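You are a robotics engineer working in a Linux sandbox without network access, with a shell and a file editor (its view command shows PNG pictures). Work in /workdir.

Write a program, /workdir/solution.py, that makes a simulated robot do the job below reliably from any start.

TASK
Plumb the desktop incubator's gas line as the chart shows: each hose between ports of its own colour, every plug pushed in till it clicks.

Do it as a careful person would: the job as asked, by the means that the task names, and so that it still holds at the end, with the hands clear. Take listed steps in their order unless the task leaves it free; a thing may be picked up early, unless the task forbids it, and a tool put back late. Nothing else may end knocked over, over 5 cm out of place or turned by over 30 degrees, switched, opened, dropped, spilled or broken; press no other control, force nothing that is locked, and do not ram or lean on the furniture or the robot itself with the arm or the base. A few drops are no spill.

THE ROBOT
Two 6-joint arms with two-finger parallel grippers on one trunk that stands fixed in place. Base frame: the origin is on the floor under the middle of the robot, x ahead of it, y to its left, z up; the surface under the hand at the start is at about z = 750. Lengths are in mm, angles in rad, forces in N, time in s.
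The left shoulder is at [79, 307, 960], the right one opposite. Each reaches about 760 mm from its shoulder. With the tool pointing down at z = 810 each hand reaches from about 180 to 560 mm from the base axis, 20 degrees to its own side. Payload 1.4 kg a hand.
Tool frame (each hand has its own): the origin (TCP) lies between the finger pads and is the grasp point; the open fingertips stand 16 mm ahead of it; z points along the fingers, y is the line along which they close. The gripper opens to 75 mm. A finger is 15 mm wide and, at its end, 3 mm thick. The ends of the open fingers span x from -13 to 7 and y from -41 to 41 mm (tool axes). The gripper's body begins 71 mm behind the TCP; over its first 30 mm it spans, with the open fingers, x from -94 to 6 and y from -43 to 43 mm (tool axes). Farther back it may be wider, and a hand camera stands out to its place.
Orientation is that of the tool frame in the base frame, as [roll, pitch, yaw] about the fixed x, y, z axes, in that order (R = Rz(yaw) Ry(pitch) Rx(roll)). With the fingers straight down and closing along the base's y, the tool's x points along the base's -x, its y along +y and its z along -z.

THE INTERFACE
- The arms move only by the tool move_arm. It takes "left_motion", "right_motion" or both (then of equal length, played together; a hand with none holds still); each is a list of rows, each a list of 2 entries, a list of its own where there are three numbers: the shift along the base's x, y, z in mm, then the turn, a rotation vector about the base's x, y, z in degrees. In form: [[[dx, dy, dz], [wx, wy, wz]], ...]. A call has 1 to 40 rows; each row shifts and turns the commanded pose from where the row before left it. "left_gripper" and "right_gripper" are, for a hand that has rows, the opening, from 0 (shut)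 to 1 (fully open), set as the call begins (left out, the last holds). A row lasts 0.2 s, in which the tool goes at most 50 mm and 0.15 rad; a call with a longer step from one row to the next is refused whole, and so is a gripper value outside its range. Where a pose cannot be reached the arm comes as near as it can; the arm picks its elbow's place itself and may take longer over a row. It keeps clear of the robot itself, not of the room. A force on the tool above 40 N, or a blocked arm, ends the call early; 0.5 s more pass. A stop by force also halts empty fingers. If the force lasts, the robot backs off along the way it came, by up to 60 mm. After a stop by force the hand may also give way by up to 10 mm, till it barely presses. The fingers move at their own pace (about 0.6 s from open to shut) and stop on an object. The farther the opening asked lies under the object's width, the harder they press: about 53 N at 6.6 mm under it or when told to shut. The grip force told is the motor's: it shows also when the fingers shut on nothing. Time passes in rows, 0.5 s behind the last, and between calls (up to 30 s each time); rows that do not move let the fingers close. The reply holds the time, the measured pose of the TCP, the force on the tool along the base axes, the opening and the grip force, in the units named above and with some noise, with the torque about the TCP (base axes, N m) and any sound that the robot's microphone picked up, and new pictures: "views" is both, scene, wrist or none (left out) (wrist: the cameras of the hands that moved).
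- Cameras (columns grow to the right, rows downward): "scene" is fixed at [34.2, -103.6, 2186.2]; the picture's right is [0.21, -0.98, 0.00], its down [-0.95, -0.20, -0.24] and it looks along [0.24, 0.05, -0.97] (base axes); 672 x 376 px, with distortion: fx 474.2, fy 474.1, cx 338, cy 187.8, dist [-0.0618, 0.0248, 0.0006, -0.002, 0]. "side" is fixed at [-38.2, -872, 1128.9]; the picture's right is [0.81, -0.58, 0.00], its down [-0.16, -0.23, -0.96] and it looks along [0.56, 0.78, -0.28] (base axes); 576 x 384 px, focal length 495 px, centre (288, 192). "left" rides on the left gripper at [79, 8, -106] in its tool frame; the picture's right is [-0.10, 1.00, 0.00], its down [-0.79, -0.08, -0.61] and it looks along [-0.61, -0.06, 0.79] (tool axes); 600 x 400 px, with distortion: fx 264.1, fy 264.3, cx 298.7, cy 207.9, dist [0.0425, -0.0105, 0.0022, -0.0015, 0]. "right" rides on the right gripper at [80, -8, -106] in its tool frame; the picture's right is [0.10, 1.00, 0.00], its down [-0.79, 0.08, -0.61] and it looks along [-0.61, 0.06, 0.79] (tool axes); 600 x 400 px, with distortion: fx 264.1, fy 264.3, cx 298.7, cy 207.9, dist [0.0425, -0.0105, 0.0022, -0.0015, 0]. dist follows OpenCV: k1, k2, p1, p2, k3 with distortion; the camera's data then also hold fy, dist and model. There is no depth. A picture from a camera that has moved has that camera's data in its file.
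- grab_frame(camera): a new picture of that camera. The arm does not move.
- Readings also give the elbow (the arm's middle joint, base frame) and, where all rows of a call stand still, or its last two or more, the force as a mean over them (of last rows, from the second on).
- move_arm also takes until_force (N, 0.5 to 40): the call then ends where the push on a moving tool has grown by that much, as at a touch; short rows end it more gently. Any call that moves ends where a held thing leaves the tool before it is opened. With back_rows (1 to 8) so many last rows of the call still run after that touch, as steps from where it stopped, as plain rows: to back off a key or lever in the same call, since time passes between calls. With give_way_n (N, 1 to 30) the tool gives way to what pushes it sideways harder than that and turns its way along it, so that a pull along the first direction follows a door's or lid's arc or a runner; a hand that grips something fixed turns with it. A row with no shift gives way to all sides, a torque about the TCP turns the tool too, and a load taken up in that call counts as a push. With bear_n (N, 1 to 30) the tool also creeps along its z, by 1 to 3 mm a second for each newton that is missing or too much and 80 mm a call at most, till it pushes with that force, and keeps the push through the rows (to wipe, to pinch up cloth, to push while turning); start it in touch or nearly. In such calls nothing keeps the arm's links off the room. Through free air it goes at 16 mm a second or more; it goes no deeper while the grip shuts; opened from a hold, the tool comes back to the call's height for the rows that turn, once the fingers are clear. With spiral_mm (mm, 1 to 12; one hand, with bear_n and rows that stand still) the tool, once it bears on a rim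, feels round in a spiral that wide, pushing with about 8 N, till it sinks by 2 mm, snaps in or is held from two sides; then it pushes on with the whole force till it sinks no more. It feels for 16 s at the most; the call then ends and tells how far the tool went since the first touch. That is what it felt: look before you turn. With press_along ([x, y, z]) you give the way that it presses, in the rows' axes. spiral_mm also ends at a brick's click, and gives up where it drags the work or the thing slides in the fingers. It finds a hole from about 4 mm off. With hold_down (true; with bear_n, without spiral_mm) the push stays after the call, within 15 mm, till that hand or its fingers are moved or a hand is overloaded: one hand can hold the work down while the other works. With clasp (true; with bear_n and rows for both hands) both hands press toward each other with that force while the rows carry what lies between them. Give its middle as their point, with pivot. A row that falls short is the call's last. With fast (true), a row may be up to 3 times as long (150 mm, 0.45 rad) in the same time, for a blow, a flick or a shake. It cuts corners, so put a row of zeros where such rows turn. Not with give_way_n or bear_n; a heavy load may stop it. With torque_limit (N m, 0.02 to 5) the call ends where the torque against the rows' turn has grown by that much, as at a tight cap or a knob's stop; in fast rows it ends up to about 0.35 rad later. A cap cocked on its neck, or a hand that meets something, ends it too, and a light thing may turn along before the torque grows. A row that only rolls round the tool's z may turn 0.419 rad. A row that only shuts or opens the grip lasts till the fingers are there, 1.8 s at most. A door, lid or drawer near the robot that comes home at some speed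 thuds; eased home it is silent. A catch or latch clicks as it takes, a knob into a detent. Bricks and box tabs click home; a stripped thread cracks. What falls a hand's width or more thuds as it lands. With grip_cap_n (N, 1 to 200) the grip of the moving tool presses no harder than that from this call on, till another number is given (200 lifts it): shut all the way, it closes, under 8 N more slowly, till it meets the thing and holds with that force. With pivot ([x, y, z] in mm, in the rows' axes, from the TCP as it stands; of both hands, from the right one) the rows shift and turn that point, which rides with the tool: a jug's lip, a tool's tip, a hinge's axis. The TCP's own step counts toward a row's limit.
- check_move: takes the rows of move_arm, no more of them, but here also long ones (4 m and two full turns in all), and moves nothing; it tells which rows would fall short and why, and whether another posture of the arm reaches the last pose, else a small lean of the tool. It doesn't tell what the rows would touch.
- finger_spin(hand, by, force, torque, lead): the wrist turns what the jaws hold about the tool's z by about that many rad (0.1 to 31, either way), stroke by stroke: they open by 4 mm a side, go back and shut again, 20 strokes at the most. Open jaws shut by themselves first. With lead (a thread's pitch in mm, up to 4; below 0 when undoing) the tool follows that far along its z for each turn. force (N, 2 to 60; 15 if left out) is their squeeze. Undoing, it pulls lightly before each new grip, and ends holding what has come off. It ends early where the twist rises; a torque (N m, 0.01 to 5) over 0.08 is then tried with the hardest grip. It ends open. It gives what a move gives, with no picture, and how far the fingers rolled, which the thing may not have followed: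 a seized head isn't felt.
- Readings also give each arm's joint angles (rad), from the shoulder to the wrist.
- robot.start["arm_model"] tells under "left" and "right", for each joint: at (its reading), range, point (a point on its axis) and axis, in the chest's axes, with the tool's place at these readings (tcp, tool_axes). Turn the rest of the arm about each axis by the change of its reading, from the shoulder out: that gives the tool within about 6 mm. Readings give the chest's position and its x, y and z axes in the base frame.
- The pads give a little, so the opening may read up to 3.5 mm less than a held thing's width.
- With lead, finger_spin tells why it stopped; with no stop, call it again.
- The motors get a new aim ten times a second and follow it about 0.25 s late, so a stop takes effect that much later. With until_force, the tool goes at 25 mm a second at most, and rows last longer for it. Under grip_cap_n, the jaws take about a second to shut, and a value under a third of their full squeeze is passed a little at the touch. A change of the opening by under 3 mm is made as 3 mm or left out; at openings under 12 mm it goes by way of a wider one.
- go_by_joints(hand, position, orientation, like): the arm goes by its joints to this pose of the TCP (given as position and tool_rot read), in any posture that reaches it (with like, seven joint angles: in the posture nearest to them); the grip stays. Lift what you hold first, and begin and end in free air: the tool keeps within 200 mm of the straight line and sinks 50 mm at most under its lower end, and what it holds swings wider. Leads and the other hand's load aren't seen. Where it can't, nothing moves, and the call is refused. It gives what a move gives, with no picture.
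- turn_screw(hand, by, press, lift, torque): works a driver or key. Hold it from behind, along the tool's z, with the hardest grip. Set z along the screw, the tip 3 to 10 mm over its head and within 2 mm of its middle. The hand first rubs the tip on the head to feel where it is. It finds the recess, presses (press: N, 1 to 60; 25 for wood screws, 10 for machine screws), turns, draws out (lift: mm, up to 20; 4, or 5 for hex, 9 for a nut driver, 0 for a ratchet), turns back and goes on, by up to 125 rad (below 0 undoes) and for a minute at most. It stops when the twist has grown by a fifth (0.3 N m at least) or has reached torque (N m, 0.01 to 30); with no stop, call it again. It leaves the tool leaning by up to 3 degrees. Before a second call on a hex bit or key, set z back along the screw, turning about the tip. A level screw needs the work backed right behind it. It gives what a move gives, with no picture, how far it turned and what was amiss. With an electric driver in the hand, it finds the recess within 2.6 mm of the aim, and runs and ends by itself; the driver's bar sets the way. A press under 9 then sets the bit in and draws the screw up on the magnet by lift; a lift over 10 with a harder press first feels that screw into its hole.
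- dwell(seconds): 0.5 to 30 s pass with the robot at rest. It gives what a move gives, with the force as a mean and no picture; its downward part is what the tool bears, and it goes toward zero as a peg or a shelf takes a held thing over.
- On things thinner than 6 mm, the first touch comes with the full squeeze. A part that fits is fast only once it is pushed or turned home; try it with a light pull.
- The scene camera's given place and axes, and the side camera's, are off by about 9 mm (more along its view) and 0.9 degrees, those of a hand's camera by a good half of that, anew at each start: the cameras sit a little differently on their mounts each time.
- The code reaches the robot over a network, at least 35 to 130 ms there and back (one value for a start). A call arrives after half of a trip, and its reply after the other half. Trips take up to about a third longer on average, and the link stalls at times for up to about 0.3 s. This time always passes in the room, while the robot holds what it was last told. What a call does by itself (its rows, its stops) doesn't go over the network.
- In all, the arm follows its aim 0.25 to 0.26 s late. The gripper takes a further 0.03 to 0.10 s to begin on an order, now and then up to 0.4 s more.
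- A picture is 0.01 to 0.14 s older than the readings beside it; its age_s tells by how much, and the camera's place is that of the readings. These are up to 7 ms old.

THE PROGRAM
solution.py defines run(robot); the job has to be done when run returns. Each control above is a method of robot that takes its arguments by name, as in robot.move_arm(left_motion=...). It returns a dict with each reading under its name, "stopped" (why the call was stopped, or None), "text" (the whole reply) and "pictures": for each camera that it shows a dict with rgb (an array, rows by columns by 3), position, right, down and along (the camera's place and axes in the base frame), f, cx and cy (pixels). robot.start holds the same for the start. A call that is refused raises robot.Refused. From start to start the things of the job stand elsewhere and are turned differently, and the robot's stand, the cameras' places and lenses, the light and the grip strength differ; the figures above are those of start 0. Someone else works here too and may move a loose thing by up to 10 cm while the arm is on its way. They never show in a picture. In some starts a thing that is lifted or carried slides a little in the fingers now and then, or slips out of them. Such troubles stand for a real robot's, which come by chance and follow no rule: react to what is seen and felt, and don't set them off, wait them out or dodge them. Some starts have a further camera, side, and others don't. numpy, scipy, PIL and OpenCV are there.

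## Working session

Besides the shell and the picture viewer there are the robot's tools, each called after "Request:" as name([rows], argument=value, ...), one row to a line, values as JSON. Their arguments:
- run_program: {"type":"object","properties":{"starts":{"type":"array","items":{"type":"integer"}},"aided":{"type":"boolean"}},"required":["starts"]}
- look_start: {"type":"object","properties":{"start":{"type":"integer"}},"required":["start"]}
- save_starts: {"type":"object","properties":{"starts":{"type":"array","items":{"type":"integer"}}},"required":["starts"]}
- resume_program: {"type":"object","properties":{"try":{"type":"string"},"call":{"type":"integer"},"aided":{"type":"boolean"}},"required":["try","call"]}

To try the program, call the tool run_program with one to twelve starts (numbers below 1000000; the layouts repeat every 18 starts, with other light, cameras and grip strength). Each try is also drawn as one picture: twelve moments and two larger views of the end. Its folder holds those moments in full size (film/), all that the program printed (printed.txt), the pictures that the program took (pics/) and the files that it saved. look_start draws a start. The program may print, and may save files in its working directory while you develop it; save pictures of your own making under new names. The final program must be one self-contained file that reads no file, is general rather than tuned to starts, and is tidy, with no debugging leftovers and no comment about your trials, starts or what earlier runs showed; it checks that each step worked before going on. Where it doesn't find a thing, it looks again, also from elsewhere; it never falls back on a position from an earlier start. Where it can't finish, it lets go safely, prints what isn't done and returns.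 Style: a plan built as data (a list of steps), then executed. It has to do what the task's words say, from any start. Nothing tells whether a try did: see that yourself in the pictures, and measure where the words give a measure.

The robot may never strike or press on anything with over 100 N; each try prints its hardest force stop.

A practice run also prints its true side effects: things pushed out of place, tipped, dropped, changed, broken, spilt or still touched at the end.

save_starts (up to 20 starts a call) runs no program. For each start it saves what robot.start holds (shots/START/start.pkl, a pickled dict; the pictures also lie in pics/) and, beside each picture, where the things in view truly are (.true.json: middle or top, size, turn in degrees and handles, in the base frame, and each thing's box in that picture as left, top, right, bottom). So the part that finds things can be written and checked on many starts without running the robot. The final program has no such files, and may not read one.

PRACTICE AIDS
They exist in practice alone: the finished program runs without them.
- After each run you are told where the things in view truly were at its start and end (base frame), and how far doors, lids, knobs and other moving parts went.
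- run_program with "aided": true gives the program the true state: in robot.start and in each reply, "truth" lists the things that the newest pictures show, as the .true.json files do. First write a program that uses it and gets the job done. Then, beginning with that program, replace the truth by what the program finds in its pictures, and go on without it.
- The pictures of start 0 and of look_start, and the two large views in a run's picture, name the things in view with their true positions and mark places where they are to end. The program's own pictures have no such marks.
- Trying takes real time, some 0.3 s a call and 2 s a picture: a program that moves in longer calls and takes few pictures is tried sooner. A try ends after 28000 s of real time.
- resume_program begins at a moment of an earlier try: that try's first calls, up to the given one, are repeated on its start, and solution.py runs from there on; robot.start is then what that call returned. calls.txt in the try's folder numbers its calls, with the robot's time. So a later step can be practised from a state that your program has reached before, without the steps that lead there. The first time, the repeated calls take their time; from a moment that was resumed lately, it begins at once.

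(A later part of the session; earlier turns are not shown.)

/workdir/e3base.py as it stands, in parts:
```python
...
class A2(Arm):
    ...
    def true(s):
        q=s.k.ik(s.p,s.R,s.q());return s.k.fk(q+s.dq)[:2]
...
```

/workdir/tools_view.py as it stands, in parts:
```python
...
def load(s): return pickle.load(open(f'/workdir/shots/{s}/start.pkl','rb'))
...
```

```bash
cd /workdir; cat src/e_plan.py
```

```text
# ---------------------------------------------------------------- planning

CHART = [("gas OUT", "filter IN"), ("filter OUT", "splitter IN"), ("splitter TEST", "gas check IN"),
         ("splitter A", "humidifier A IN"), ("splitter B", "humidifier B IN"),
         ("humidifier A OUT", "incubator A"), ("humidifier B OUT", "incubator B")]
LINES = [(PORTS.index(left), PORTS.index(right)) for left, right in CHART]
MATE = {a: b for line in LINES for a, b in (line, line[::-1])}
LEAN = np.radians(32)                   # keeps the gripper off the devices and its camera off the table
FINGERTIP = np.array([6, 0, 16.0])      # tool frame


@dataclass
class Grasp:
    """A way to take a plug by its body or, where its body is covered, by its hose."""
    arm: Arm
    plug: Plug
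    spot: np.ndarray            # where the fingertips meet the table
    heading: float
    lean: float
    gap: float
    by_hose: bool = False
    cost: float = 0.0

    @property
    def frame(self):
        return tool(self.heading, self.lean)

    def moved(self, plug):
        """The same hold on the plug at another place."""
        swing = plug.heading - self.plug.heading
        return replace(self, plug=plug, heading=self.heading + swing,
                       spot=plug.place + turn(Z * swing) @ (self.spot - self.plug.place))


def body_grasp(arm, plug, lean=LEAN, flip=0.0, gap=31.0):
    return Grasp(arm, plug, plug.place - PLUG_RADIUS * Z - 1.5 * along(plug.heading), plug.heading + flip, lean, gap)


def hand_points(gap):
    """Points on the outside of the fingers, the gripper's body and its camera; tool frame."""
    z = np.arange(16, -72, -8.0)
    back, front, thick = 8 + 0 * z, np.interp(z, [-71, 16], [-65, -4]), np.interp(z, [-55, 16], [25, 4])
    half = np.vstack([np.c_[back, gap / 2 + thick, z], np.c_[back, gap / 2 + 0 * z, z], np.c_[front, gap / 2 + 2 + 0 * z, z],
                      np.mgrid[-94:7:20, 43:44, -101:-70:30].reshape(3, -1).T,
                      np.mgrid[60:101:10, 0:31:10, -125:-94:15].reshape(3, -1).T])
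    return np.vstack([half, half * [1, -1, 1]])


def between_fingers(gap):
    """Points that fill the fingers' ends and the space between them; tool frame."""
    points = np.mgrid[-45:11:3, -1:1:15j, -39:19:3].reshape(3, -1).T * [1, gap / 2 + 4.5, 1]
    return points[points[:, 0] > np.interp(points[:, 2], [-71, 16], [-65, -4]) - 2]


def distance_to(points, line):
    return spatial.cKDTree(line).query(points)[0]


def arch(first, second):
    """About how a hose runs between two plugs, seen from above."""
    t = np.linspace(0, 1, 60)[:, None]
    for handle in range(20, 400, 10):
        a, b = (plug.tail - handle * along(plug.heading) for plug in (first, second))
        line = (1 - t) ** 3 * first.tail + 3 * (1 - t) ** 2 * t * a + 3 * (1 - t) * t ** 2 * b + t ** 3 * second.tail
        if np.linalg.norm(np.diff(line, axis=0), axis=1).sum() > HOSE_LENGTH:
            break
    return np.vstack([np.linspace(first.place + 20 * along(first.heading), first.tail, 8), line])[:, :2]


def covering(line, places):
    """From 0 to 1: how much a hose along this line would be in the way of plugs at these places."""
    return np.clip((42 - distance_to(places[..., :2] - [8, 0], line)) / 14, 0, 1)


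class Planner:
    """Chooses, from one look over the table, what to do next, so that hoses cover no loose plug."""

    def __init__(self, scene, arms, tries):
        self.scene, self.calibration, self.arms, self.tries = scene, scene.calibration, arms, tries
        self.seated = [seated_plug(self.calibration, port) for port in self.calibration.plugged]
        self.loose, self.partner, self.ways = [], {}, {}
        for colour in COLOURS:
            self.pair(colour)

    def pair(self, colour):
        """Finds which ends of this colour belong to one hose."""
        wanted = sum(PORT_COLOURS[port] == colour for port in MATE if port not in self.calibration.plugged)
        loose = [plug for plug in self.scene.plugs if plug.colour == colour][:wanted]
        ends = [plug for plug in self.seated if plug.colour == colour and MATE[plug.port] not in self.calibration.plugged] + loose
        costs = {}
        for end in ends:
            others = [other for other in loose if other is not end]
            for other, (cost, way) in zip(others + [None], self.scene.trace(end, others)):
                costs[end, other], self.ways[end, other] = cost, way
                if (other, end) not in costs or cost < costs[other, end]:
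                    costs[other, end], self.ways[other, end] = cost, None if way is None else way[::-1]
                elif other:
                    costs[end, other], self.ways[end, other] = costs[other, end], self.ways[other, end] if self.ways[other, end] is None else self.ways[other, end][::-1]

        def pairings(rest):
            if not rest:
                yield []
                return
            for other in rest[1:]:
                if (rest[0], other) in costs:
                    yield from ([(rest[0], other)] + more for more in pairings([e for e in rest[1:] if e is not other]))

        rated = sorted(((sum(costs[pair] for pair in pairs), pairs)
                        for pairs in pairings(ends + [None] * (wanted - len(loose)))), key=lambda entry: entry[0])
        if rated:
            note("   pair", colour, wanted, len(loose), [round(float(c), 1) for c, _ in rated][:4]) if len(ends) > 2 or wanted > len(loose) else None
            for end, other in rated[0][1]:
                if other is None:
                    way = self.ways[end, None]
                    if way is None:
                        continue
                    heading = np.arctan2(*(way[-1] - way[-4])[::-1])
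                    other = Plug(colour, np.r_[way[-1], PLUG_HEIGHT] + PLUG_TAIL * along(heading), heading, 0.0)
                    self.ways[other, end] = way[::-1]
                    loose.append(other)
                self.partner[end], self.partner[other] = other, end
        self.loose += [plug for plug in loose if plug in self.partner]

    def ports_for(self, plug):
        """The ports that a plug may go to."""
        partner, plugged = self.partner[plug], self.calibration.plugged
        if partner.port is not None:
            return [MATE[partner.port]]
        lines = [line for line in LINES if PORT_COLOURS[line[0]] == plug.colour and not plugged >= set(line)]
        if any(plugged & set(line) for line in lines):
            return []
        further_left = sum(other.place[1] + self.partner[other].place[1] > plug.place[1] + partner.place[1] + 1e-6
                           for other in self.loose if other.colour == plug.colour) // 2
        across = along(plug.heading + np.pi / 2) + along(partner.heading + np.pi / 2)
        return [lines[min(further_left, len(lines) - 1)][int((plug.place - partner.place) @ across < 0)]]

    def reaches(self, arm, position, frame):
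        q = arm.chain.inverse(position, frame, arm.chain.rest)
        return (q is not None and np.all((q > arm.chain.limits[:, 0] + 0.12) & (q < arm.chain.limits[:, 1] - 0.12))
                and arm.sign * position[1] > -90)

    def serves(self, arm, port):
        return self.reaches(arm, self.calibration.port(port) - 25 * X + 8 * Z, tool(self.calibration.heading, LEAN))

    def fits(self, grasp):
        """Whether the arm gets there with the hand clear of the devices and the seated plugs."""
        points = grasp.spot + (hand_points(grasp.gap) - FINGERTIP) @ grasp.frame.T
        if np.any(self.calibration.room(points) < np.interp(points[:, 2], [830, 840, 890, 900], [6, -16, -16, -70])):
            return False
        rods = [np.linspace(plug.place + 20 * X, plug.tail - 15 * X, 12) for plug in self.seated]
        if rods and distance_to(points, np.vstack(rods)).min() < 14:
            return False
        position = grasp.spot - grasp.frame @ FINGERTIP
        return all(self.reaches(grasp.arm, position - up * grasp.frame[:, 2], grasp.frame) for up in (0, 70))

    def clutter(self, grasp, own):
        """How much hose, other than that along the own line, is in the fingers' way; 1 is a whole strand."""
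        points = grasp.spot + (between_fingers(grasp.gap) - FINGERTIP) @ grasp.frame.T
        points = points[(points[:, 2] > TABLE + 1) & (points[:, 2] < PORT_HEIGHT + 5)]
        aside = distance_to(points[:, :2], own)
        mine = (aside < 6) & (points[:, 2] < TABLE + 12) if grasp.by_hose else (aside < 11) & (points[:, 2] < TABLE + 26)
        return np.nansum(np.clip(2 * self.scene.filled(points[None, ~mine]) - 0.6, 0, 1)) / 15

    def body_grasps(self, plug, leans):
        own = np.linspace(plug.place + PLUG_TIP * along(plug.heading), plug.tail - 20 * along(plug.heading), 30)[:, :2]
        grasps = [body_grasp(arm, plug, lean, flip, gap) for arm in self.arms.values() for lean in leans
                  for flip in (0, np.pi)[:len(leans)] for gap in (31.0, 26.0)] if plug.score > 0 else []
        return [replace(grasp, cost=self.clutter(grasp, own) + 0.1 * (grasp.gap < 30) + 0.1 * (grasp.lean != LEAN))
                for grasp in grasps if self.fits(grasp)]

    def hose_grasps(self, plug):
        way, grasps = self.ways[plug, self.partner[plug]], []
        for k in range(3, 36, 2) if way is not None else ():
            heading = np.arctan2(*(way[k - 2] - way[k + 2])[::-1])
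            lying = np.nan_to_num(self.scene.filled(np.c_[way[k - 1:k + 2], [TABLE + 3] * 3][None], [plug.colour])).mean()
            own = np.linspace(way[max(k - 6, 0):k + 6], way[max(k - 6, 0) + 1:k + 7], 3).reshape(-1, 2)
            options = [Grasp(arm, plug, np.r_[way[k], TABLE], heading + flip, lean, 20.0, True)
                       for arm in self.arms.values() for lean in (LEAN, 0.0) for flip in (0, np.pi)]
            grasps += [replace(grasp, cost=self.clutter(grasp, own) + 0.3 + k / 60 + 2 * max(0, 0.6 - lying))
                       for grasp in options if self.fits(grasp)]
        return grasps

    def foresee(self, plug, port):
        """The line of the hose and the place of its other end once the plug sits in the port."""
        seated, partner = seated_plug(self.calibration, port), self.partner[plug]
        if partner.port is None:
            place = partner.place + 0.5 * X * max(0, seated.place[0] - plug.place[0] - 25)
            place[0] = min(place[0], seated.place[0] - 10)
            place[1] = np.clip(place[1], seated.place[1] - 190, seated.place[1] + 190)
            partner = replace(partner, place=place, heading=np.clip((place[1] - seated.place[1]) / 220, -1, 1))
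        return arch(seated, partner), partner

    def harm(self, plug, port):
        """For each other loose plug, how much seating this one would hinder it."""
        line, partner = self.foresee(plug, port)
        harm = {other: covering(line, other.place) for other in self.loose if other not in (plug, self.partner[plug])}
        if partner.port is None:
            lanes = [np.linspace(other.place, other.place - 130 * X, 20)[:, :2] for other in self.seated] + [line[:20]]
            harm[self.partner[plug]] = 0.6 * covering(np.vstack(lanes), partner.place)
        return harm

    def places(self, grasp, threat):
        """Where to lay the held plug so that it can be seated from there: the best (cost, grasp), or None."""
        plug, partner = grasp.plug, self.partner[grasp.plug]
        grid = table_grid(2)
        lying = np.max([self.scene.chart(colour) for colour in COLOURS], 0)
        own = np.linspace(plug.place + PLUG_TIP * along(plug.heading), plug.tail, 12)[:, :2]
        if self.ways[plug, partner] is not None:
            own = np.vstack([own, self.ways[plug, partner][:30]])
        mine = (distance_to(grid[..., :2], own) < 11) & (self.scene.chart(plug.colour) >= lying - 0.2)
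        free = 2 * ndimage.distance_transform_edt((lying < 0.45) | mine | (self.calibration.room(grid) < 14))[::5, ::5]
        grid = grid[::5, ::5]
        swing = grid - (plug.place - 170 * along(plug.heading))
        headings = np.clip(np.arctan2(swing[..., 1], swing[..., 0]), -0.6, 0.6)
        room, span = self.calibration.room(grid), np.linalg.norm(grid - partner.place, axis=2)
        cost = (np.clip((40 - free) / 10, 0, 4) + np.linalg.norm(grid - plug.place, axis=2) / 150
                + np.abs(np.linalg.norm(swing, axis=2) - 170) / 100 + np.maximum(0, span - 200) / 40 * (partner.port is not None))
        for line in [np.linspace(other.place + 20 * X, other.tail - 40 * X, 12)[:, :2] for other in self.seated] + threat:
            cost += 2 * covering(line, grid)
        cost += 9 * ((room < 45) | (room > 220) | (np.linalg.norm(grid - plug.place, axis=2) < 25))
        ports = self.ports_for(plug)
        servers = [arm for arm in self.arms.values() if not ports or self.serves(arm, ports[0])]
        cost += 9 * (grasp.arm.sign * grid[..., 1] < -70) + 9 * np.all([arm.sign * grid[..., 1] < -40 for arm in servers], 0)
        for cell in np.argsort(cost, axis=None)[:40]:
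            cell = np.unravel_index(cell, cost.shape)
            laid = replace(plug, place=grid[cell], heading=headings[cell])
            if cost[cell] < 8 and self.fits(grasp.moved(laid)) and any(self.fits(body_grasp(arm, laid)) for arm in servers):
                return cost[cell], grasp.moved(laid)
        return None

    def shift(self, plug, threat):
        """Steps that lay a plug somewhere better, with their cost; or None."""
        grasps, options = self.body_grasps(plug, (LEAN, np.radians(15), 0.0)), []
        if min((grasp.cost for grasp in grasps), default=9) > 0.4:
            grasps += self.hose_grasps(plug)
        for arm in self.arms.values():
            for grasp in sorted((grasp for grasp in grasps if grasp.arm is arm), key=lambda grasp: grasp.cost)[:3]:
                found = self.places(grasp, threat)
                if found:
                    options.append((2 * grasp.cost + 0.4 * found[0], [("take", grasp), ("lay", found[1])]))
                    break
        return min(options, key=lambda option: option[0], default=None)

    def steps(self):
        """The next steps, as data: take a plug, then seat it or lay it elsewhere."""
        options = []
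        for plug in self.loose:
            for port in self.ports_for(plug):
                grasps = [grasp for grasp in self.body_grasps(plug, (LEAN,)) if self.serves(grasp.arm, port)]
                grasp = min(grasps, default=None, key=lambda grasp: grasp.cost
                            - 1e-4 * grasp.arm.sign * (plug.place[1] + self.calibration.port(port)[1]))
                harm = self.harm(plug, port)
                cost = 0.3 * (self.partner[plug].port is None) + 0.01 * port + 0.3 * self.tries.get(port, 0)
                options.append((cost + sum(harm.values()), plug, port, grasp, harm))
        note("   options", [(PORTS[o[2]], round(float(o[0]), 1), o[3] and round(float(o[3].cost), 1)) for o in sorted(options, key=lambda o: o[0])[:5]])
        plans = []
        for cost, plug, port, grasp, harm in sorted(options, key=lambda option: option[0]):
            if plans and min(plan[0] for plan in plans) < cost:
                break
            if grasp:
                plans.append((cost + 3 * grasp.cost + sum(harm.values()), [("take", grasp), ("seat", port)]))
            victim = plug if grasp is None or grasp.cost > 0.4 else max(harm, key=harm.get, default=None)
            if victim is plug or victim and harm[victim] > 0.5:
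                found = self.shift(victim, [] if victim is plug else [self.foresee(plug, port)[0]])
                if found:
                    plans.append((cost - harm.get(victim, 0) + 0.7 + found[0] + 0.2 * self.tries.get(plug.colour, 0), found[1]))
        return min(plans, key=lambda plan: plan[0], default=(0, []))[1]
```

```bash
cd /workdir; cat src/f_job.py src/dev.py; cat sc.py nn.py ov.py dry.py build.sh
```

```text
# ---------------------------------------------------------------- the job

# Poses to look from, for the left hand and mirrored for the right: x, y, z, heading and lean in degrees.
SURVEY = [(290, 420, 980, 0, 0), (290, 250, 980, 0, 0), (290, 80, 980, 0, 0),
          (420, 150, 900, 20, 35), (430, 130, 920, 0, 35), (430, 350, 920, -25, 35)]
STATIONS = {"left": [(275, 70), (380, 210), (275, 350), (370, 490)],
            "right": [(350, -70), (275, -210), (380, -350), (275, -490)]}
ABOVE = 965.0


class Failed(Exception):
    pass


class Job:
    def __init__(self, robot):
        self.robot = robot
        self.calibration = Calibration({side: Chain(robot.start, side) for side in STATIONS})
        self.arms, self.busy, self.grasp, self.tip = {}, None, None, None
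        for side in STATIONS:
            self.arms[side] = Arm(robot, side, self.calibration, self.arms)
        self.peak, self.tries, self.known = 0, {}, []

    def hover(self, arm, x, y, **options):
        """Brings an empty hand to a place high over the table."""
        position, frame = arm.pose()
        back = np.r_[min(position[0], self.calibration.state[0] - 80), position[1], 885]
        arm.go(*[(back, frame)] * bool(position[2] < 870), (np.array([x, y, ABOVE]), tool(0, 0)), **options)

    def park(self, arm):
        x, y = STATIONS[arm.side][-1]
        if abs(arm.pose()[0][1] - y) > 30 or arm.pose()[0][2] < ABOVE - 30:
            self.hover(arm, x, y)

    def use(self, arm):
        if self.busy not in (None, arm):
            self.park(self.busy)
        self.busy = arm

    def survey(self):
        views = []
        for arm in self.arms.values():
            self.park(arm)
        for arm in self.arms.values():
            self.use(arm)
            taken = []
            for x, y, z, heading, lean in SURVEY:
                arm.go((np.array([x, arm.sign * y, z], float), tool(arm.sign * np.radians(heading), np.radians(lean))), views="wrist")
                taken.append(arm.view())
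            self.calibration.add_fingertips(taken)
            for k in (4, 3, 5, 2, 1, 0):
                self.calibration.register(taken[k])
            views += taken
        groups = []
        for view in views:
            self.calibration.pose(view)
        for view, plug in Scene(views, self.calibration).sightings:
            if plug.score > 0.82:
                near = [g for g in groups if g[0][1].colour == plug.colour and abs(g[0][1].heading - plug.heading) < 0.25
                        and np.linalg.norm(np.mean([p.place for _, p in g], 0) - plug.place) < 25]
                if not near:
                    groups.append([(view, plug)])
                elif len(near) == 1:
                    near[0].append((view, plug))
        for group in groups:
            if 1 < len(group) == len({view for view, _ in group}):
                self.calibration.add_mark([(view, plug.place) for view, plug in group])
        self.calibration.solve(4)
        note("survey", len(groups), self.calibration.state[:3])

    def scan(self, everywhere):
        """Looks over the table, or over that part of it where work is left."""
        wanted = [plug.place[1] for plug in self.known]
        wanted += [self.calibration.port(port)[1] for port in MATE if not {port, MATE[port]} <= self.calibration.plugged]
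        views = []
        for arm in sorted(self.arms.values(), key=lambda arm: arm is not self.busy):
            stations = [(x, y) for x, y in STATIONS[arm.side] if everywhere or any(abs(y - other) < 200 for other in wanted)]
            for x, y in stations[::-1 if abs(arm.pose()[0][1]) > 460 and arm is not self.busy else 1]:
                self.use(arm)
                self.hover(arm, x, y, grip=0.0, views="wrist")
                views.append(arm.look())
                arm.anchor()
        KEEP.append((len(LOG), views, copy.copy(self.calibration), set(self.calibration.plugged), dict(self.tries)))
        return Scene(views, self.calibration)

    def touch_down(self, grasp):
        """Sets the fingertips on the table at the grasp's spot; returns how far they missed it."""
        bias = np.zeros(3)
        for _ in range(3):
            miss = grasp.arm.land(FINGERTIP, grasp.spot + bias, grasp.frame, 24 * grasp.frame[:, 2], -2.5 * Z) - grasp.spot
            local = turn(-Z * grasp.heading) @ miss
            note("  down", local)
            if abs(local[0]) < 2.5 + 5 * grasp.by_hose and abs(local[1]) < 3.5:
                break
            bias[:2] -= 0.7 * miss[:2]
        return local

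    def rise(self, arm, **options):
        position, frame = arm.pose()
        arm.go((position - 50 * frame[:, 2], frame), step=10, **options)

    def take(self, grasp):
        arm, plug = grasp.arm, grasp.plug
        note("TAKE", plug.colour, arm.side, plug.place[:2], round(np.degrees(plug.heading)), "hose" * grasp.by_hose, "lean", round(np.degrees(grasp.lean)), "gap", grasp.gap, "cost", round(grasp.cost, 2), "t", arm.reply["t"])
        self.use(arm)
        position, frame = grasp.spot - grasp.frame @ FINGERTIP, grasp.frame
        near = position - 62 * frame[:, 2]
        arm.go((np.r_[min(near[0], self.calibration.state[0] - 80), near[1], 900], frame), (near, frame), grip=grasp.gap / 75, views="wrist")
        view = arm.look()
        if not grasp.by_hose:
            seen = fit_plug(view, hose_images(view)[plug.colour], plug.colour, np.r_[plug.place[:2], plug.heading])
            note("  pre", turn(-Z * plug.heading) @ (seen.place - plug.place), round(np.degrees(seen.heading - plug.heading)), round(seen.score, 2))
            if seen.score < 0.45:
                raise Failed("the plug is no longer where it was")
            if seen.score > SURE:
                grasp = grasp.moved(seen)
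        miss = self.touch_down(grasp)
        if miss[2] > 3.5 or np.linalg.norm(miss[:2]) > 6 + 4 * grasp.by_hose:
            raise Failed("something is in the fingers' way")
        arm.grip(0)
        position, frame = arm.pose()
        axis = frame.T @ along(grasp.plug.heading) * [1, 0, 1]
        self.grasp, axis = grasp, axis / np.linalg.norm(axis)
        self.tip = FINGERTIP + frame.T @ Z * [1, 0, 1] * PLUG_RADIUS + axis * (PLUG_TIP + 1.5 - miss[0])
        note("  gap", arm.gap)
        if not (1.5 < arm.gap < 8 if grasp.by_hose else 12.5 < arm.gap < 17):
            raise Failed("the fingers missed")

    def carry(self, goal, goal_frame, **options):
        """Draws the held plug back from under whatever lies before it and lifts it over the hoses to a pose."""
        arm = self.grasp.arm
        position, frame = arm.pose()
        back = position - 18 * along(self.grasp.plug.heading) + 8 * Z
        over = [np.r_[min(point[0], self.calibration.state[0] - 75), point[1], 838] for point in (back, goal - 15 * X)]
        arm.go((back, frame), (over[0], frame), (over[1], goal_frame), (goal, goal_frame), step=20, **options)
        if arm.gap < 1 + 10 * (not self.grasp.by_hose):
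            raise Failed("the plug slipped out")

    def lay(self, grasp):
        note("LAY", grasp.plug.place[:2], round(np.degrees(grasp.plug.heading)))
        self.tries[grasp.plug.colour] = self.tries.get(grasp.plug.colour, 0) + 1
        arm, near = grasp.arm, grasp.spot - grasp.frame @ (FINGERTIP + 22 * Z)
        if grasp.by_hose:
            position, frame = arm.pose()
            arm.go((position - 15 * along(self.grasp.plug.heading) + 8 * Z, frame), (near - 8 * Z, grasp.frame), step=10)
        else:
            self.carry(near, grasp.frame)
        arm.land(FINGERTIP, grasp.spot, grasp.frame, 16 * Z * -1, -1.0 * Z)
        self.known.append(grasp.plug)
        self.let_go()

    def let_go(self):
        arm, self.grasp = self.grasp.arm, None
        arm.grip(0.4)
        self.rise(arm)

    def push(self, arm):
        """Pushes the landed plug home, harder each time; tells whether it clicked."""
        ahead = along(self.calibration.heading)
        position, frame = arm.pose()
        q = arm.joints(position + 4 * ahead, frame)
        spring = arm.spring(q, self.tip, ahead)
        for peak in [p for p in (22, 28, 34) if p >= self.peak]:
            reply = arm.follow([q + force * spring for force in (4, 8, 12, 16, peak, peak, 12, 2, 0)], fast=True)
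            position, frame = arm.pose()
            note("  push", peak, reply.get("heard"), bool(reply["stopped"]), position + frame @ self.tip - self.goal)
            if "snap" in str(reply.get("heard")):
                self.peak = min(peak, 28)
                return True
        return False

    def seat(self, port):
        note("SEAT", PORTS[port])
        self.tries[port] = self.tries.get(port, 0) + 1
        arm, ahead, across = self.grasp.arm, along(self.calibration.heading), along(self.calibration.heading + np.pi / 2)
        frame = tool(self.calibration.heading, LEAN)
        self.carry(self.calibration.port(port) - 22 * ahead - frame @ self.tip, frame, views="wrist")
        view = arm.look(learn=True)
        note("  stand", len(view.seen), arm.gap)
        bias = np.zeros(3)
        for up, left in ((0, 0), (-3.5, 0), (3.5, 0), (0, 3.5), (0, -3.5), (-7, 0), (7, 0)):
            self.goal = self.calibration.port(port)
            goal = self.goal + up * Z + left * across
            for _ in range(4):
                miss = arm.land(self.tip, goal + bias, frame, 12 * ahead, 2.5 * ahead) - goal
                note("  land", up, left, miss)
                short, miss = -miss @ ahead, miss - ahead * (miss @ ahead)
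                if np.linalg.norm(miss) < 1.5:
                    break
                bias -= 0.6 * miss
            if arm.gap < 11:
                raise Failed("the plug slipped out")
            if short > 12 or np.linalg.norm(miss) > 8:
                raise Failed("the hose holds the hand back")
            if self.push(arm):
                self.calibration.plugged.add(port)
                return self.let_go()
        raise Failed("the plug did not click")

    def recover(self):
        """Lays down what the hand holds, and takes the hand away."""
        if self.grasp:
            arm = self.grasp.arm
            position, frame = arm.pose()
            if position[2] > TABLE + 25:
                back = np.r_[min(position[0], self.calibration.state[0] - 90), position[1:]]
                arm.go((back, frame), (np.r_[back[:2], TABLE + 14], frame), step=10)
            self.let_go()
        elif self.busy.pose()[0][2] < TABLE + 50:
            self.rise(self.busy)

    def plumb(self):
        everywhere = True
        for _ in range(ROUNDS):
            if len(self.calibration.plugged) == len(PORTS):
                break
            planner = Planner(self.scan(everywhere), self.arms, self.tries)
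            self.known, steps = planner.loose, planner.steps()
            everywhere = not steps or sum(plug.score > 0 for plug in planner.loose) + len(planner.seated) < len(PORTS)
            try:
                for action, argument in steps:
                    getattr(self, action)(argument)
            except (Failed, Unreachable) as error:
                note("FAILED", repr(error))
                self.recover()


ROUNDS = 24


def run(robot):
    job = Job(robot)
    for action in (job.survey, job.plumb):
        action()
    job.scan(True)
    for arm in job.arms.values():
        job.park(arm)
    print("open:", [name for port, name in enumerate(PORTS) if port not in job.calibration.plugged])


# ---- development only
import pickle as _pickle, traceback as _tb, copy, time as _time
np.set_printoptions(precision=1, suppress=True, linewidth=170)
LOG, NOTES, KEEP = [], [], []
def note(*a):
    NOTES.append(f"[{len(LOG)-1}] " + " ".join(str(x) for x in a))
class _Spy:
    def __init__(s, r): s._r = r; s.start = r.start; s.Refused = r.Refused; LOG.append(dict(call='start', d=r.start))
    def __getattr__(s, n):
        def f(**k):
            d = getattr(s._r, n)(**k); LOG.append(dict(call=n, k=k, d=d))
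            if d.get('stopped') and not k.get('fast'): note('STOP', d['stopped'][:90])
            return d
        return f
_run = run
def run(robot):
    t0 = _time.time()
    try: _run(_Spy(robot))
    except Exception: print(_tb.format_exc()[-700:])
    finally:
        open('notes.txt', 'w').write("\n".join(NOTES) + "\n")
        _pickle.dump(LOG, open('log.pkl', 'wb'))
        _pickle.dump([(n, [(next(i for i in range(n - 1, 0, -1) if LOG[i]['d'].get(v.side + '_finger_gap') is not None and v.side in LOG[i]['d'].get('pictures', {}) and np.abs(np.array(LOG[i]['d'][v.side + '_joint angles'])[JOINTS] - v.q).max() < .004), v.side, v.place, v.axes) for v in vs], c.state, pl, tr) for n, vs, c, pl, tr in KEEP], open('keep.pkl', 'wb'))
        print('real', round(_time.time() - t0), 'cpu', round(_time.process_time()))
# rebuild the scans of a run; draw top views
exec(open('t6.py').read().split("if __name__")[0])
class Run:
    def __init__(s,name):
        s.L=rlog(name);s.K=pickle.load(open(f'runs/{name}/keep.pkl','rb'));s.job=Job(FR(s.L[0]['d']));s.C=s.job.calibration
    def scene(s,k):
        n,vs,state,pl,tr=s.K[k];C=s.C;C.state=state;C.plugged=set(pl);V=[]
        for i,side,place,axes in vs:
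            v=mk(C.chains,side,s.L[i]['d']);v.place,v.axes=place,axes;v.mask_fingers(C.mount(v));v.balance();V.append(v)
        s.n=n;s.tr=tr;s.V=V;return Scene(V,C)
    def truth(s,k):
        T={}
        for i,*_ in s.K[k][1]:
            t=s.L[i]['d'].get('truth') or []
            for t in (t if isinstance(t,list) else t.get('things',[])):
                if 'plug' in t['name']: T[tuple(np.round(np.array(t['centre'])/4))]=t
        return list(T.values())
RGB={'black':(0,0,0),'yellow':(220,180,0),'blue':(30,80,255),'green':(0,160,40)}
def top(S,P=None,sc=1.5,ylim=(-620,620)):
    im=np.full((250,700,3),255.)
    for c in COLOURS:
        ch=S.chart(c);a=np.where(np.abs(ch-.5)<.01,.04,ch)[...,None];im=im*(1-a)+a*np.array(RGB[c])
    im=cv2.resize(im.astype(np.uint8),None,fx=sc,fy=sc);px=lambda p:(int((p[1]+700)/2*sc),int((p[0]-120)/2*sc))
    for p in (P.loose if P else S.plugs):
        col=(255,0,0) if p.score>0 else (255,0,255);cv2.circle(im,px(p.place),int(5*sc),col,1);cv2.line(im,px(p.place),px(p.place+27*along(p.heading)),col,1)
    for k in range(14): cv2.circle(im,px(S.calibration.port(k)),4,RGB[PORT_COLOURS[k]],-1 if k in S.calibration.plugged else 1)
    return up(im[int(25*sc):int(228*sc),int((ylim[0]+700)/2*sc):int((ylim[1]+700)/2*sc)])
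if __name__=='__main__':
    R=Run(sys.argv[1]);ims=[]
    for k in ([int(a) for a in sys.argv[2:]] or range(len(R.K))):
        im=top(R.scene(k),sc=1.2);cv2.putText(im,f'{k}:{R.n}',(4,235),0,.6,(255,0,0),2);im[-1]=0;ims.append(im)
    save('tmp/a.png',grid(ims,2))
import sys,re
# compact notes: one line per take
r=sys.argv[1];out=[];cur=''
for l in open(f'runs/{r}/notes.txt'):
    m=re.match(r'\[(\d+)\] +(.*)',l.rstrip())
    if not m: continue
    n,t=m.groups();t=re.sub(r' +',' ',t).replace('[ ','[').replace('humidifier ','h').replace('splitter ','s').replace('incubator ','i').replace('filter ','f').replace("'",'')
    if t.startswith(('pair','options')):
        if '-v' in sys.argv: out+=[cur,f'   {t}'];cur=''
    elif t.startswith('TAKE'): out.append(cur);cur=f'[{n}] '+re.sub(r' t [\d.]+| lean 32| gap 31.0','',t[5:])
    elif t.startswith('push'): cur+=' P'+t.split()[1]+('*' if 'snap' in t else '')
    elif t.startswith('land'): cur+=' l'+(re.sub(r'\.\d*','',t[t.index('['):]) if '-l' in sys.argv else '')
    elif t.startswith('down'): cur+=' d'+re.sub(r'\.\d*','',t[5:])
    elif t.startswith('pre'): cur+=' pre'+t.split()[-1]
    elif t.startswith('stand'): pass
    elif t.startswith('gap'): cur+=' g'+t[4:]
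    else: cur+=' '+t.replace('Failed','')[:70]
print('\n'.join(o for o in out+[cur] if o))
from tools_view import *
def pic(L,i):
    p=L[i]['d']['pictures'];im=up(next(iter(p.values()))['rgb']).copy();cv2.putText(im,str(i),(4,20),0,.7,(255,0,0),2);return im
def isov(l):
    d=l['d'];return l['call']!='start' and d.get('pictures') and any(abs(d.get(n+'_position',[0,0,0])[2]-975)<20 for n in d['pictures'])
if __name__=='__main__':
    L=rlog(sys.argv[1])
    I=[int(a) for a in sys.argv[2:]] or [i for i,l in enumerate(L) if i>15 and isov(l)]
    ims=[pic(L,i) for i in I]
    if len(sys.argv)==2: ims=[cv2.resize(im[110:390,40:560],None,fx=.85,fy=.85,interpolation=cv2.INTER_AREA) for im in ims];[cv2.putText(im,str(i),(4,20),0,.7,(255,0,0),2) for im,i in zip(ims,I)]
    save('tmp/a.png',grid(ims,3 if len(ims)>4 else 2))
# kinematic stand-in robot: checks row limits, joint limits and exceptions in the motion code
exec(open('t6.py').read().split("if __name__")[0])
class Fake:
    class Refused(Exception): pass
    def __init__(s,st): s.start=st;s.d=dict(st,stopped=None);s.ch={n:Chain(st,n) for n in('left','right')};s.n=0;s.rows=0;s.worst=9
    def go_by_joints(s,**k): return dict(s.d)
    def move_arm(s,**k):
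        s.n+=1;f=3 if k.get('fast') else 1;s.d['heard']='snap' if f>1 else None
        for n in ('left','right'):
            assert len(k.get(n+'_motion',[]))<=40
            if n+'_gripper' in k: s.d[n+'_finger_gap']=max(GAP[0],75*k[n+'_gripper'])
            for a,b in k.get(n+'_motion',[]):
                assert np.linalg.norm(a)<50*f and np.linalg.norm(np.radians(b))<.15*f;s.rows+=1
                s.d[n+'_position']=np.add(s.d[n+'_position'],a);R=Rotation.from_rotvec(b,degrees=True)*Rotation.from_euler('xyz',s.d[n+'_tool_rot']);s.d[n+'_tool_rot']=R.as_euler('xyz')
                q=np.array(s.d[n+'_joint angles']);w=s.ch[n].inverse(s.d[n+'_position'],R.as_matrix(),q[JOINTS]);q[JOINTS]=w;s.d[n+'_joint angles']=q
                m=min((w-s.ch[n].limits[:,0]).min(),(s.ch[n].limits[:,1]-w).min())
                if m<0: print('limit',n,f,w.round(2).tolist())
        return dict(s.d)
GAP=[15]
s=sys.argv[1];L=rlog('012_start'+s);F=Fake(L[0]['d']);job=Job(F);C=job.calibration
V=[mk(C.chains,n,d) for n,d,p in views(L)]
for o in (0,8):
    C.add_fingertips(V[o:o+6])
    for i in (4,3,5,2,1,0): C.register(V[o+i])
V=V[0:3]+V[8:11]
for v in V: C.pose(v)
S=Scene(V,C);Arm.look=lambda self,learn=False:V[0];fit_plug=lambda v,im,c,g:Plug(c,np.r_[g[:2],758],g[2])
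Scene_=Scene;Scene=lambda v,c:S
def land(self,point,goal,frame,way,press,old=Arm.land):
    old(self,point,goal,frame,way,press);return goal
Arm.land=land
for a in job.arms.values(): job.park(a)
job.scan(True);P=Planner(S,job.arms,{})
for plug in P.loose:
    for port in P.ports_for(plug):
        G=[g for g in P.body_grasps(plug,(LEAN,)) if P.serves(g.arm,port)]
        if G: job.take(G[0]);job.seat(port);C.plugged.clear();job.scan(True)
        else: print('no direct',PORTS[port],plug.place)
    if plug is P.loose[0] or plug is P.loose[5]:
        f=P.shift(plug,[]);print(f and (round(f[0],2),show(f[1])))
        for a,g in f[1]: GAP[0]=4 if g.by_hose else 15;getattr(job,a)(g);GAP[0]=15
        g=min(P.hose_grasps(plug),key=lambda g:g.cost);pl=P.places(g,[]);print(show([('h',g),('l',pl[1])]));GAP[0]=4;job.take(g);job.lay(pl[1]);GAP[0]=15
        job.take(G[0]);job.carry(np.array([450,G[0].spot[1],800]),tool(0,LEAN));job.recover()
print('calls',F.n,'rows',F.rows)
#!/bin/sh
cd /workdir && cat src/a_motion.py src/b_view.py src/c_plugs.py src/d_arm.py src/e_plan.py src/f_job.py src/dev.py > solution.py && python3 -m py_compile solution.py
```

View /workdir/start0/pics/000_scene.png

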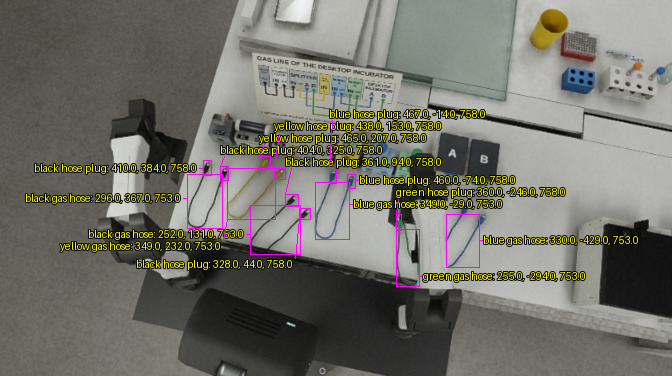

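```bash
cd /workdir; python3 nn.py 015_start5; echo; python3 nn.py 015_start0; cat t6.py tools_view.py; ls runs/015_start5 runs/015_start5/film; ls shots
```

```text
 survey 14 [545. -0. 393.4]
[23] black left [396.8 402. ] -19 cost 0.0 pre0.8 d[-4 -3 -0] d[-1 -0 -1] g15.0 SEAT gas OUT l l l l P22 P28*
[44] green right [441.2 -263.6] 0 cost 0.0 pre0.98 d[-3 0 -1] d[-1 0 -2] g15.0 SEAT hB OUT l P28 P34*
[64] blue right [501. -398.6] -8 cost 0.09 pre0.99 d[-2 0 -1] g15.0 LAY [480. -290.] 30
[80] green right [463.2 -338.4] -31 cost 0.0 pre0.98 d[-3 -0 -1] d[-1 -0 -2] g15.0 SEAT iB l P28*
[98] green right [470. -122.5] 9 cost 0.0 pre1.0 d[-2 0 -1] d[-1 0 -1] g15.0 SEAT hB IN l P28*
[116] blue right [464.6 -278.2] 30 cost 0.0 pre0.99 d[-3 1 -1] d[-1 -0 -2 ] g14.6 SEAT hA OUT l P28 P34*
[137] black left [434.4 160.8] 29 cost 0.0 pre0.9 d[-2 2 -0] d[-1 0 -0] g15.0 LAY [450. 50.] -10
[153] yellow left [456.6 283.9] -21 cost 0.0 pre0.98 d[-5 -1 -0] d[-2 0 -0] g14.7 SEAT sTEST l P28*
[171] black left [422.8 304.8] -60 cost 0.0 pre0.9 d[-2 -3 -1 ] g14.6 SEAT fIN l P28 P34*
[191] black left [437.4 88.8] 37 lean 0 cost 0.1 pre0.98 d[0 1 -0 ] g15.0 LAY [340. 180.] 34
[207] black left [338.8 184.3] 33 cost 0.0 pre0.89 d[-4 3 -0] d[-0 0 -0] g14.7 SEAT fOUT l l P28*
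[226] blue right [440.1 -268.4] -30 cost 0.33 pre0.78 d[-4 0 -0] d[-0 -1 -1] g14.7 SEAT iA l l l l P28 P34 l P28 P34 l l l P28 P34 l l l l P28 P34 l l l l P28 P34 l l l P28 P34 l l l l P28 P34 FAILED (the plug did not click) STOP stopped in row 13 (right hand): the force on the tool passed its  STOP stopped in row 6 (right hand): the force on the tool passed its l STOP stopped in row 6 (right hand): the force on the tool passed its l STOP stopped in row 6 (right hand): the force on the tool passed its l STOP stopped in row 6 (right hand): the force on the tool passed its l
[284] blue right [404.4 19.6] 63 hose gap 20.0 cost 0.68 d[-21 3 -0] d[-5 0 -0] g3.5 LAY [490. -40.] 29
[301] blue right [476.9 -314.4] -39 cost 0.0 pre0.99 d[-6 6 -0] d[-3 4 -0] d[-1 0 -0] g14.6 SEAT iA l l l l P28 P34 l l l l P28*
[330] black left [372. 131.4] -109 lean 0 gap 26.0 cost 0.44 pre0.86 d[-3 -3 3] d[0 0 -0] g14.6 LAY [350. 190.] -34
[345] blue right [447. -19.8] 48 hose gap 20.0 cost 0.48 d[-4 -1 -1] g3.2 LAY [420. 0.] 34
[360] blue left [422.8 2.4] 39 cost 0.0 pre0.99 d[0 2 0] g14.2 SEAT sA l P28*
[376] blue left [517.1 -30.8] 18 hose lean 0 gap 20.0 cost 0.85 d[-0 -0 1] g3.5 LAY [490. 20.] 34
[391] blue left [511.8 -36.8] 17 hose lean 0 gap 20.0 cost 0.89 d[-0 -3 5] d[-1 2 1] g3.5 LAY [490. 0.] 31
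[407] yellow left [502.4 209.1] 48 hose gap 20.0 cost 0.64 d[-0 0 -0] g3.8 LAY [470. 210.] 34
[422] yellow left [470.4 223.4] 69 gap 26.0 cost 0.42 pre1.0 d[0 0 0] g14.9 LAY [500. 220.] 34
[438] yellow left [501.6 223.1] 45 cost 0.0 pre0.99 d[-3 1 -0 ] d[-0 1 -0 ] g14.9 SEAT gas check IN l l l l P28*
[458] black left [446.4 89.1] 77 hose gap 20.0 cost 1.82 d[-5 -2 -1] g1.0 FAILED (the fingers missed)
[471] blue right [504.8 -45.9] 18 gap 26.0 cost 2.25 pre0.45 FAILED (the plug is no longer where it was)

 survey 14 [509.8 0. 357.3]
[23] blue right [465.2 -73.2] -7 cost 0.0 pre0.98 d[-2 -0 -0] g15.1 SEAT hA IN l P22 P28 P34*
[44] black left [405.6 325.2] -7 cost 0.07 pre0.6 d[-4 1 -0] d[-1 -0 -0] g15.0 SEAT fIN l l P28 P34*
[65] black left [429.2 391.2] 33 cost 0.0 pre0.82 d[-4 0 -0 ] d[-1 0 -0] g14.8 SEAT gas OUT l P28 P34 l l l l P28 P34 l l l l P28*
[97] blue left [469.4 -17.2] 15 cost 0.0 pre1.0 d[-1 1 -0] g14.8 SEAT sA l P28*
[114] yellow left [443.2 155.5] -26 cost 0.0 pre0.99 d[-4 0 -0] d[-0 -0 -0] g15.0 SEAT gas check IN l P28*
# planner dry test on survey data
import sys,time
from tools_view import *
src=open('solution.py').read();exec(src[:src.index('class _Spy')])
def mk(chains,n,d):
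    q=chains[n].inverse(np.array(d[n+'_position']),Rotation.from_euler('xyz',d[n+'_tool_rot']).as_matrix(),np.array(d[n+'_joint angles'])[JOINTS]);return View(d,n,q)
class FR:
    def __init__(s,st): s.start=st
def show(st): return [(a,(g.arm.side,g.plug.colour,g.plug.place[:2].round().tolist(),round(np.degrees(g.plug.heading)),g.by_hose,round(np.degrees(g.lean)),round(float(g.cost),2)) if isinstance(g,Grasp) else PORTS[g]) for a,g in st]
if __name__=='__main__':
  for s in sys.argv[1:]:
    L=rlog('012_start'+s);job=Job(FR(L[0]['d']));C=job.calibration
    V=[mk(C.chains,n,d) for n,d,p in views(L)]
    for o in (0,8):
        C.add_fingertips(V[o:o+6])
        for i in (4,3,5,2,1,0): C.register(V[o+i])
    V=V[0:3]+V[8:11]
    for v in V: C.pose(v)
    t=time.time();S=Scene(V,C);t1=time.time();P=Planner(S,job.arms,{});t2=time.time();st=P.steps()
    print(s,len(S.plugs),round(t1-t,1),round(t2-t1,1),round(time.time()-t2,1),show(st));print('\n'.join(NOTES));NOTES.clear()
import pickle, numpy as np, cv2, sys, json
def load(s): return pickle.load(open(f'/workdir/shots/{s}/start.pkl','rb'))
def save(name,rgb,scale=1):
    im=cv2.resize(rgb,None,fx=scale,fy=scale,interpolation=cv2.INTER_CUBIC) if scale!=1 else rgb
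    cv2.imwrite(name,cv2.cvtColor(im,cv2.COLOR_RGB2BGR))
def log(run):
    import glob
    return pickle.load(open(glob.glob(f'/workdir/runs/{run}*/log.pkl')[0],'rb'))
def grid(ims,n):
    ims=list(ims)
    while len(ims)%n: ims.append(np.zeros_like(ims[0]))
    return np.vstack([np.hstack(ims[i:i+n]) for i in range(0,len(ims),n)])
def up(im): return np.ascontiguousarray(im[::-1,::-1])
def plot(series,w=900,h=260,ylim=None,xs=None,title=''):
    im=np.full((h,w,3),255,np.uint8);cols=[(200,0,0),(0,130,0),(0,0,220),(200,120,0),(150,0,150),(0,150,150),(0,0,0)]
    lo,hi=ylim or (min(map(np.min,series)),max(map(np.max,series)))
    st=10**np.floor(np.log10((hi-lo)/2.5))
    for y in np.arange(np.ceil(lo/st)*st,hi,st):
        v=int(h-8-(y-lo)/(hi-lo)*(h-16));cv2.line(im,(30,v),(w,v),(225,225,225));cv2.putText(im,f'{y:g}',(0,v+3),0,.35,(0,0,0))
    for s,c in zip(series,cols):
        x=np.arange(len(s)) if xs is None else np.array(xs);x=(x-x.min())/(x.max()-x.min())*(w-40)+35
        P=np.c_[x,h-8-(np.array(s)-lo)/(hi-lo)*(h-16)].astype(np.int32);cv2.polylines(im,[P],False,c,1,cv2.LINE_AA)
        for p in P: cv2.circle(im,tuple(map(int,p)),1,c,-1)
    cv2.putText(im,title,(40,14),0,.5,(0,0,0));return im
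def rlog(name): return pickle.load(open(f'/workdir/runs/{name}/log.pkl','rb'))
def views(L): return [(n,l['d'],l['d']['pictures'][n]) for l in L[1:] for n in ('left','right') if n in l['d'].get('pictures',{})]
runs/015_start5:
calls.txt
film
film.png
log.pkl
notes.txt
pics
printed.txt
solution.py

runs/015_start5/film:
00_0s.png
01_37s.png
02_84s.png
03_131s.png
04_199s.png
05_314s.png
06_486s.png
07_680s.png
08_895s.png
09_1050s.png
10_1236s.png
11_1440s.png
0
1
10
11
12
13
14
15
16
17
2
3
4
5
6
7
8
9
```

```bash
cd /workdir; python3 sc.py 015_start0 0 2 4 6 8 10 12 14
```

```text
Traceback (most recent call last):
  File "/workdir/sc.py", line 31, in <module>
    im=top(R.scene(k),sc=1.2);cv2.putText(im,f'{k}:{R.n}',(4,235),0,.6,(255,0,0),2);im[-1]=0;ims.append(im)
           ~~~~~~~^^^
  File "/workdir/sc.py", line 7, in scene
    n,vs,state,pl,tr=s.K[k];C=s.C;C.state=state;C.plugged=set(pl);V=[]
                     ~~~^^^
IndexError: list index out of range
```

View /workdir/runs/015_start5/film.png

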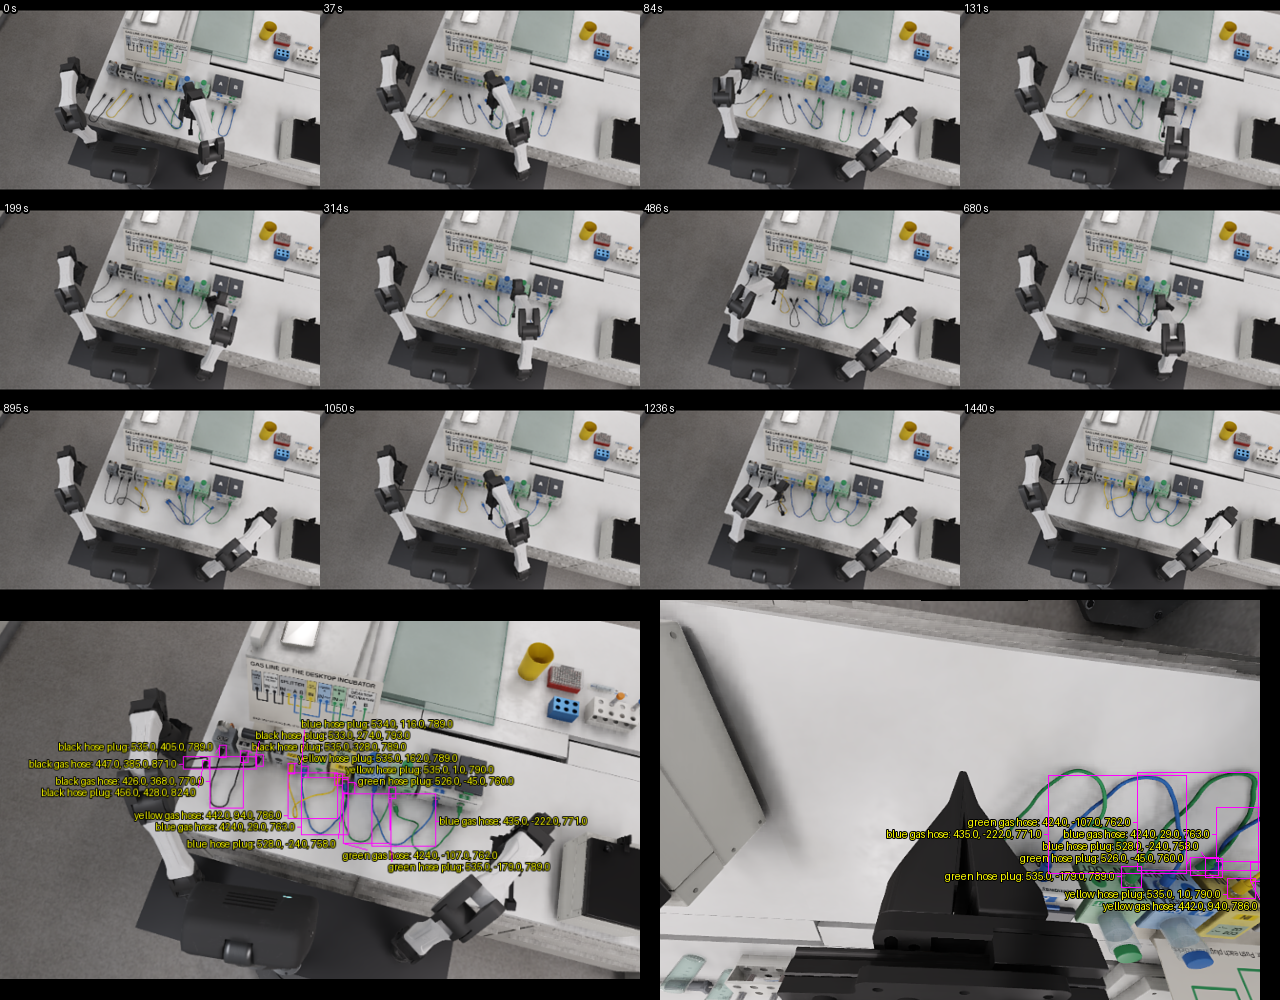

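```bash
cd /workdir; cat > st9.py <<'E'
import json,glob,numpy as np
for s in range(18):
    T={}
    for f in glob.glob(f'shots/{s}/pics/*.true.json'):
        d=json.load(open(f)); d=d if isinstance(d,list) else d.get('things',d)
        for t in d:
            T[(t['name'],tuple(np.round(t.get('centre',t.get('top')))))]=t
    if s==0:
        for k,t in T.items(): print({a:b for a,b in t.items() if a!='box'})
E
python3 st9.py | cut -c1-220; ls shots/0 shots/0/pics
```

```text
{'name': 'black gas hose', 'centre': [296.0, 367.0, 753.0], 'corners': [[231.0, 396.0, 753.0], [227.0, 346.0, 753.0], [382.0, 327.0, 758.0], [389.0, 387.0, 758.0]], 'top_z': 758.0}
{'name': 'black hose plug', 'centre': [410.0, 384.0, 758.0], 'size': [16.0, 16.0, 48.0], 'yaw': -97.0, 'tilt': 90, 'foot_top_z': [750.0, 766.0]}
{'name': 'black hose plug', 'centre': [404.0, 325.0, 758.0], 'size': [16.0, 16.0, 48.0], 'yaw': -97.0, 'tilt': 90, 'foot_top_z': [750.0, 766.0]}
{'name': 'black gas hose', 'centre': [252.0, 131.0, 753.0], 'corners': [[207.0, 187.0, 753.0], [181.0, 145.0, 752.0], [310.0, 56.0, 758.0], [343.0, 106.0, 758.0]], 'top_z': 758.0}
{'name': 'black hose plug', 'centre': [361.0, 94.0, 758.0], 'size': [16.0, 16.0, 48.0], 'yaw': -124.0, 'tilt': 90, 'foot_top_z': [750.0, 766.0]}
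{'name': 'black hose plug', 'centre': [328.0, 44.0, 758.0], 'size': [16.0, 16.0, 48.0], 'yaw': -124.0, 'tilt': 90, 'foot_top_z': [750.0, 766.0]}
{'name': 'yellow gas hose', 'centre': [349.0, 232.0, 753.0], 'corners': [[299.0, 287.0, 753.0], [274.0, 244.0, 753.0], [418.0, 163.0, 758.0], [445.0, 216.0, 758.0]], 'top_z': 758.0}
{'name': 'yellow hose plug', 'centre': [465.0, 207.0, 758.0], 'size': [16.0, 16.0, 48.0], 'yaw': -117.0, 'tilt': 90, 'foot_top_z': [750.0, 766.0]}
{'name': 'yellow hose plug', 'centre': [438.0, 153.0, 758.0], 'size': [16.0, 16.0, 48.0], 'yaw': -117.0, 'tilt': 90, 'foot_top_z': [750.0, 766.0]}
{'name': 'blue gas hose', 'centre': [349.0, -29.0, 753.0], 'corners': [[277.0, -3.0, 752.0], [272.0, -44.0, 753.0], [438.0, -71.0, 758.0], [446.0, -11.0, 758.0]], 'top_z': 758.0}
{'name': 'blue hose plug', 'centre': [467.0, -14.0, 758.0], 'size': [16.0, 16.0, 48.0], 'yaw': -97.0, 'tilt': 90, 'foot_top_z': [750.0, 766.0]}
{'name': 'blue hose plug', 'centre': [460.0, -74.0, 758.0], 'size': [16.0, 16.0, 48.0], 'yaw': -97.0, 'tilt': 90, 'foot_top_z': [750.0, 766.0]}
{'name': 'green gas hose', 'centre': [255.0, -294.0, 753.0], 'corners': [[339.0, -249.0, 758.0], [184.0, -284.0, 752.0], [189.0, -329.0, 752.0], [349.0, -309.0, 758.0]], 'top_z': 758.0}
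{'name': 'green hose plug', 'centre': [360.0, -246.0, 758.0], 'size': [16.0, 16.0, 48.0], 'yaw': -80.0, 'tilt': 90, 'foot_top_z': [750.0, 766.0]}
{'name': 'green hose plug', 'centre': [370.0, -305.0, 758.0], 'size': [16.0, 16.0, 48.0], 'yaw': -80.0, 'tilt': 90, 'foot_top_z': [750.0, 766.0]}
{'name': 'blue gas hose', 'centre': [330.0, -429.0, 753.0], 'corners': [[273.0, -380.0, 752.0], [258.0, -418.0, 752.0], [402.0, -490.0, 758.0], [425.0, -435.0, 758.0]], 'top_z': 758.0}
shots/0:
pics
start.pkl

shots/0/pics:
000_left.json
000_left.png
000_left.true.json
000_right.json
000_right.png
000_right.true.json
000_scene.json
000_scene.png
000_scene.true.json
000_side.json
000_side.png
000_side.true.json
```

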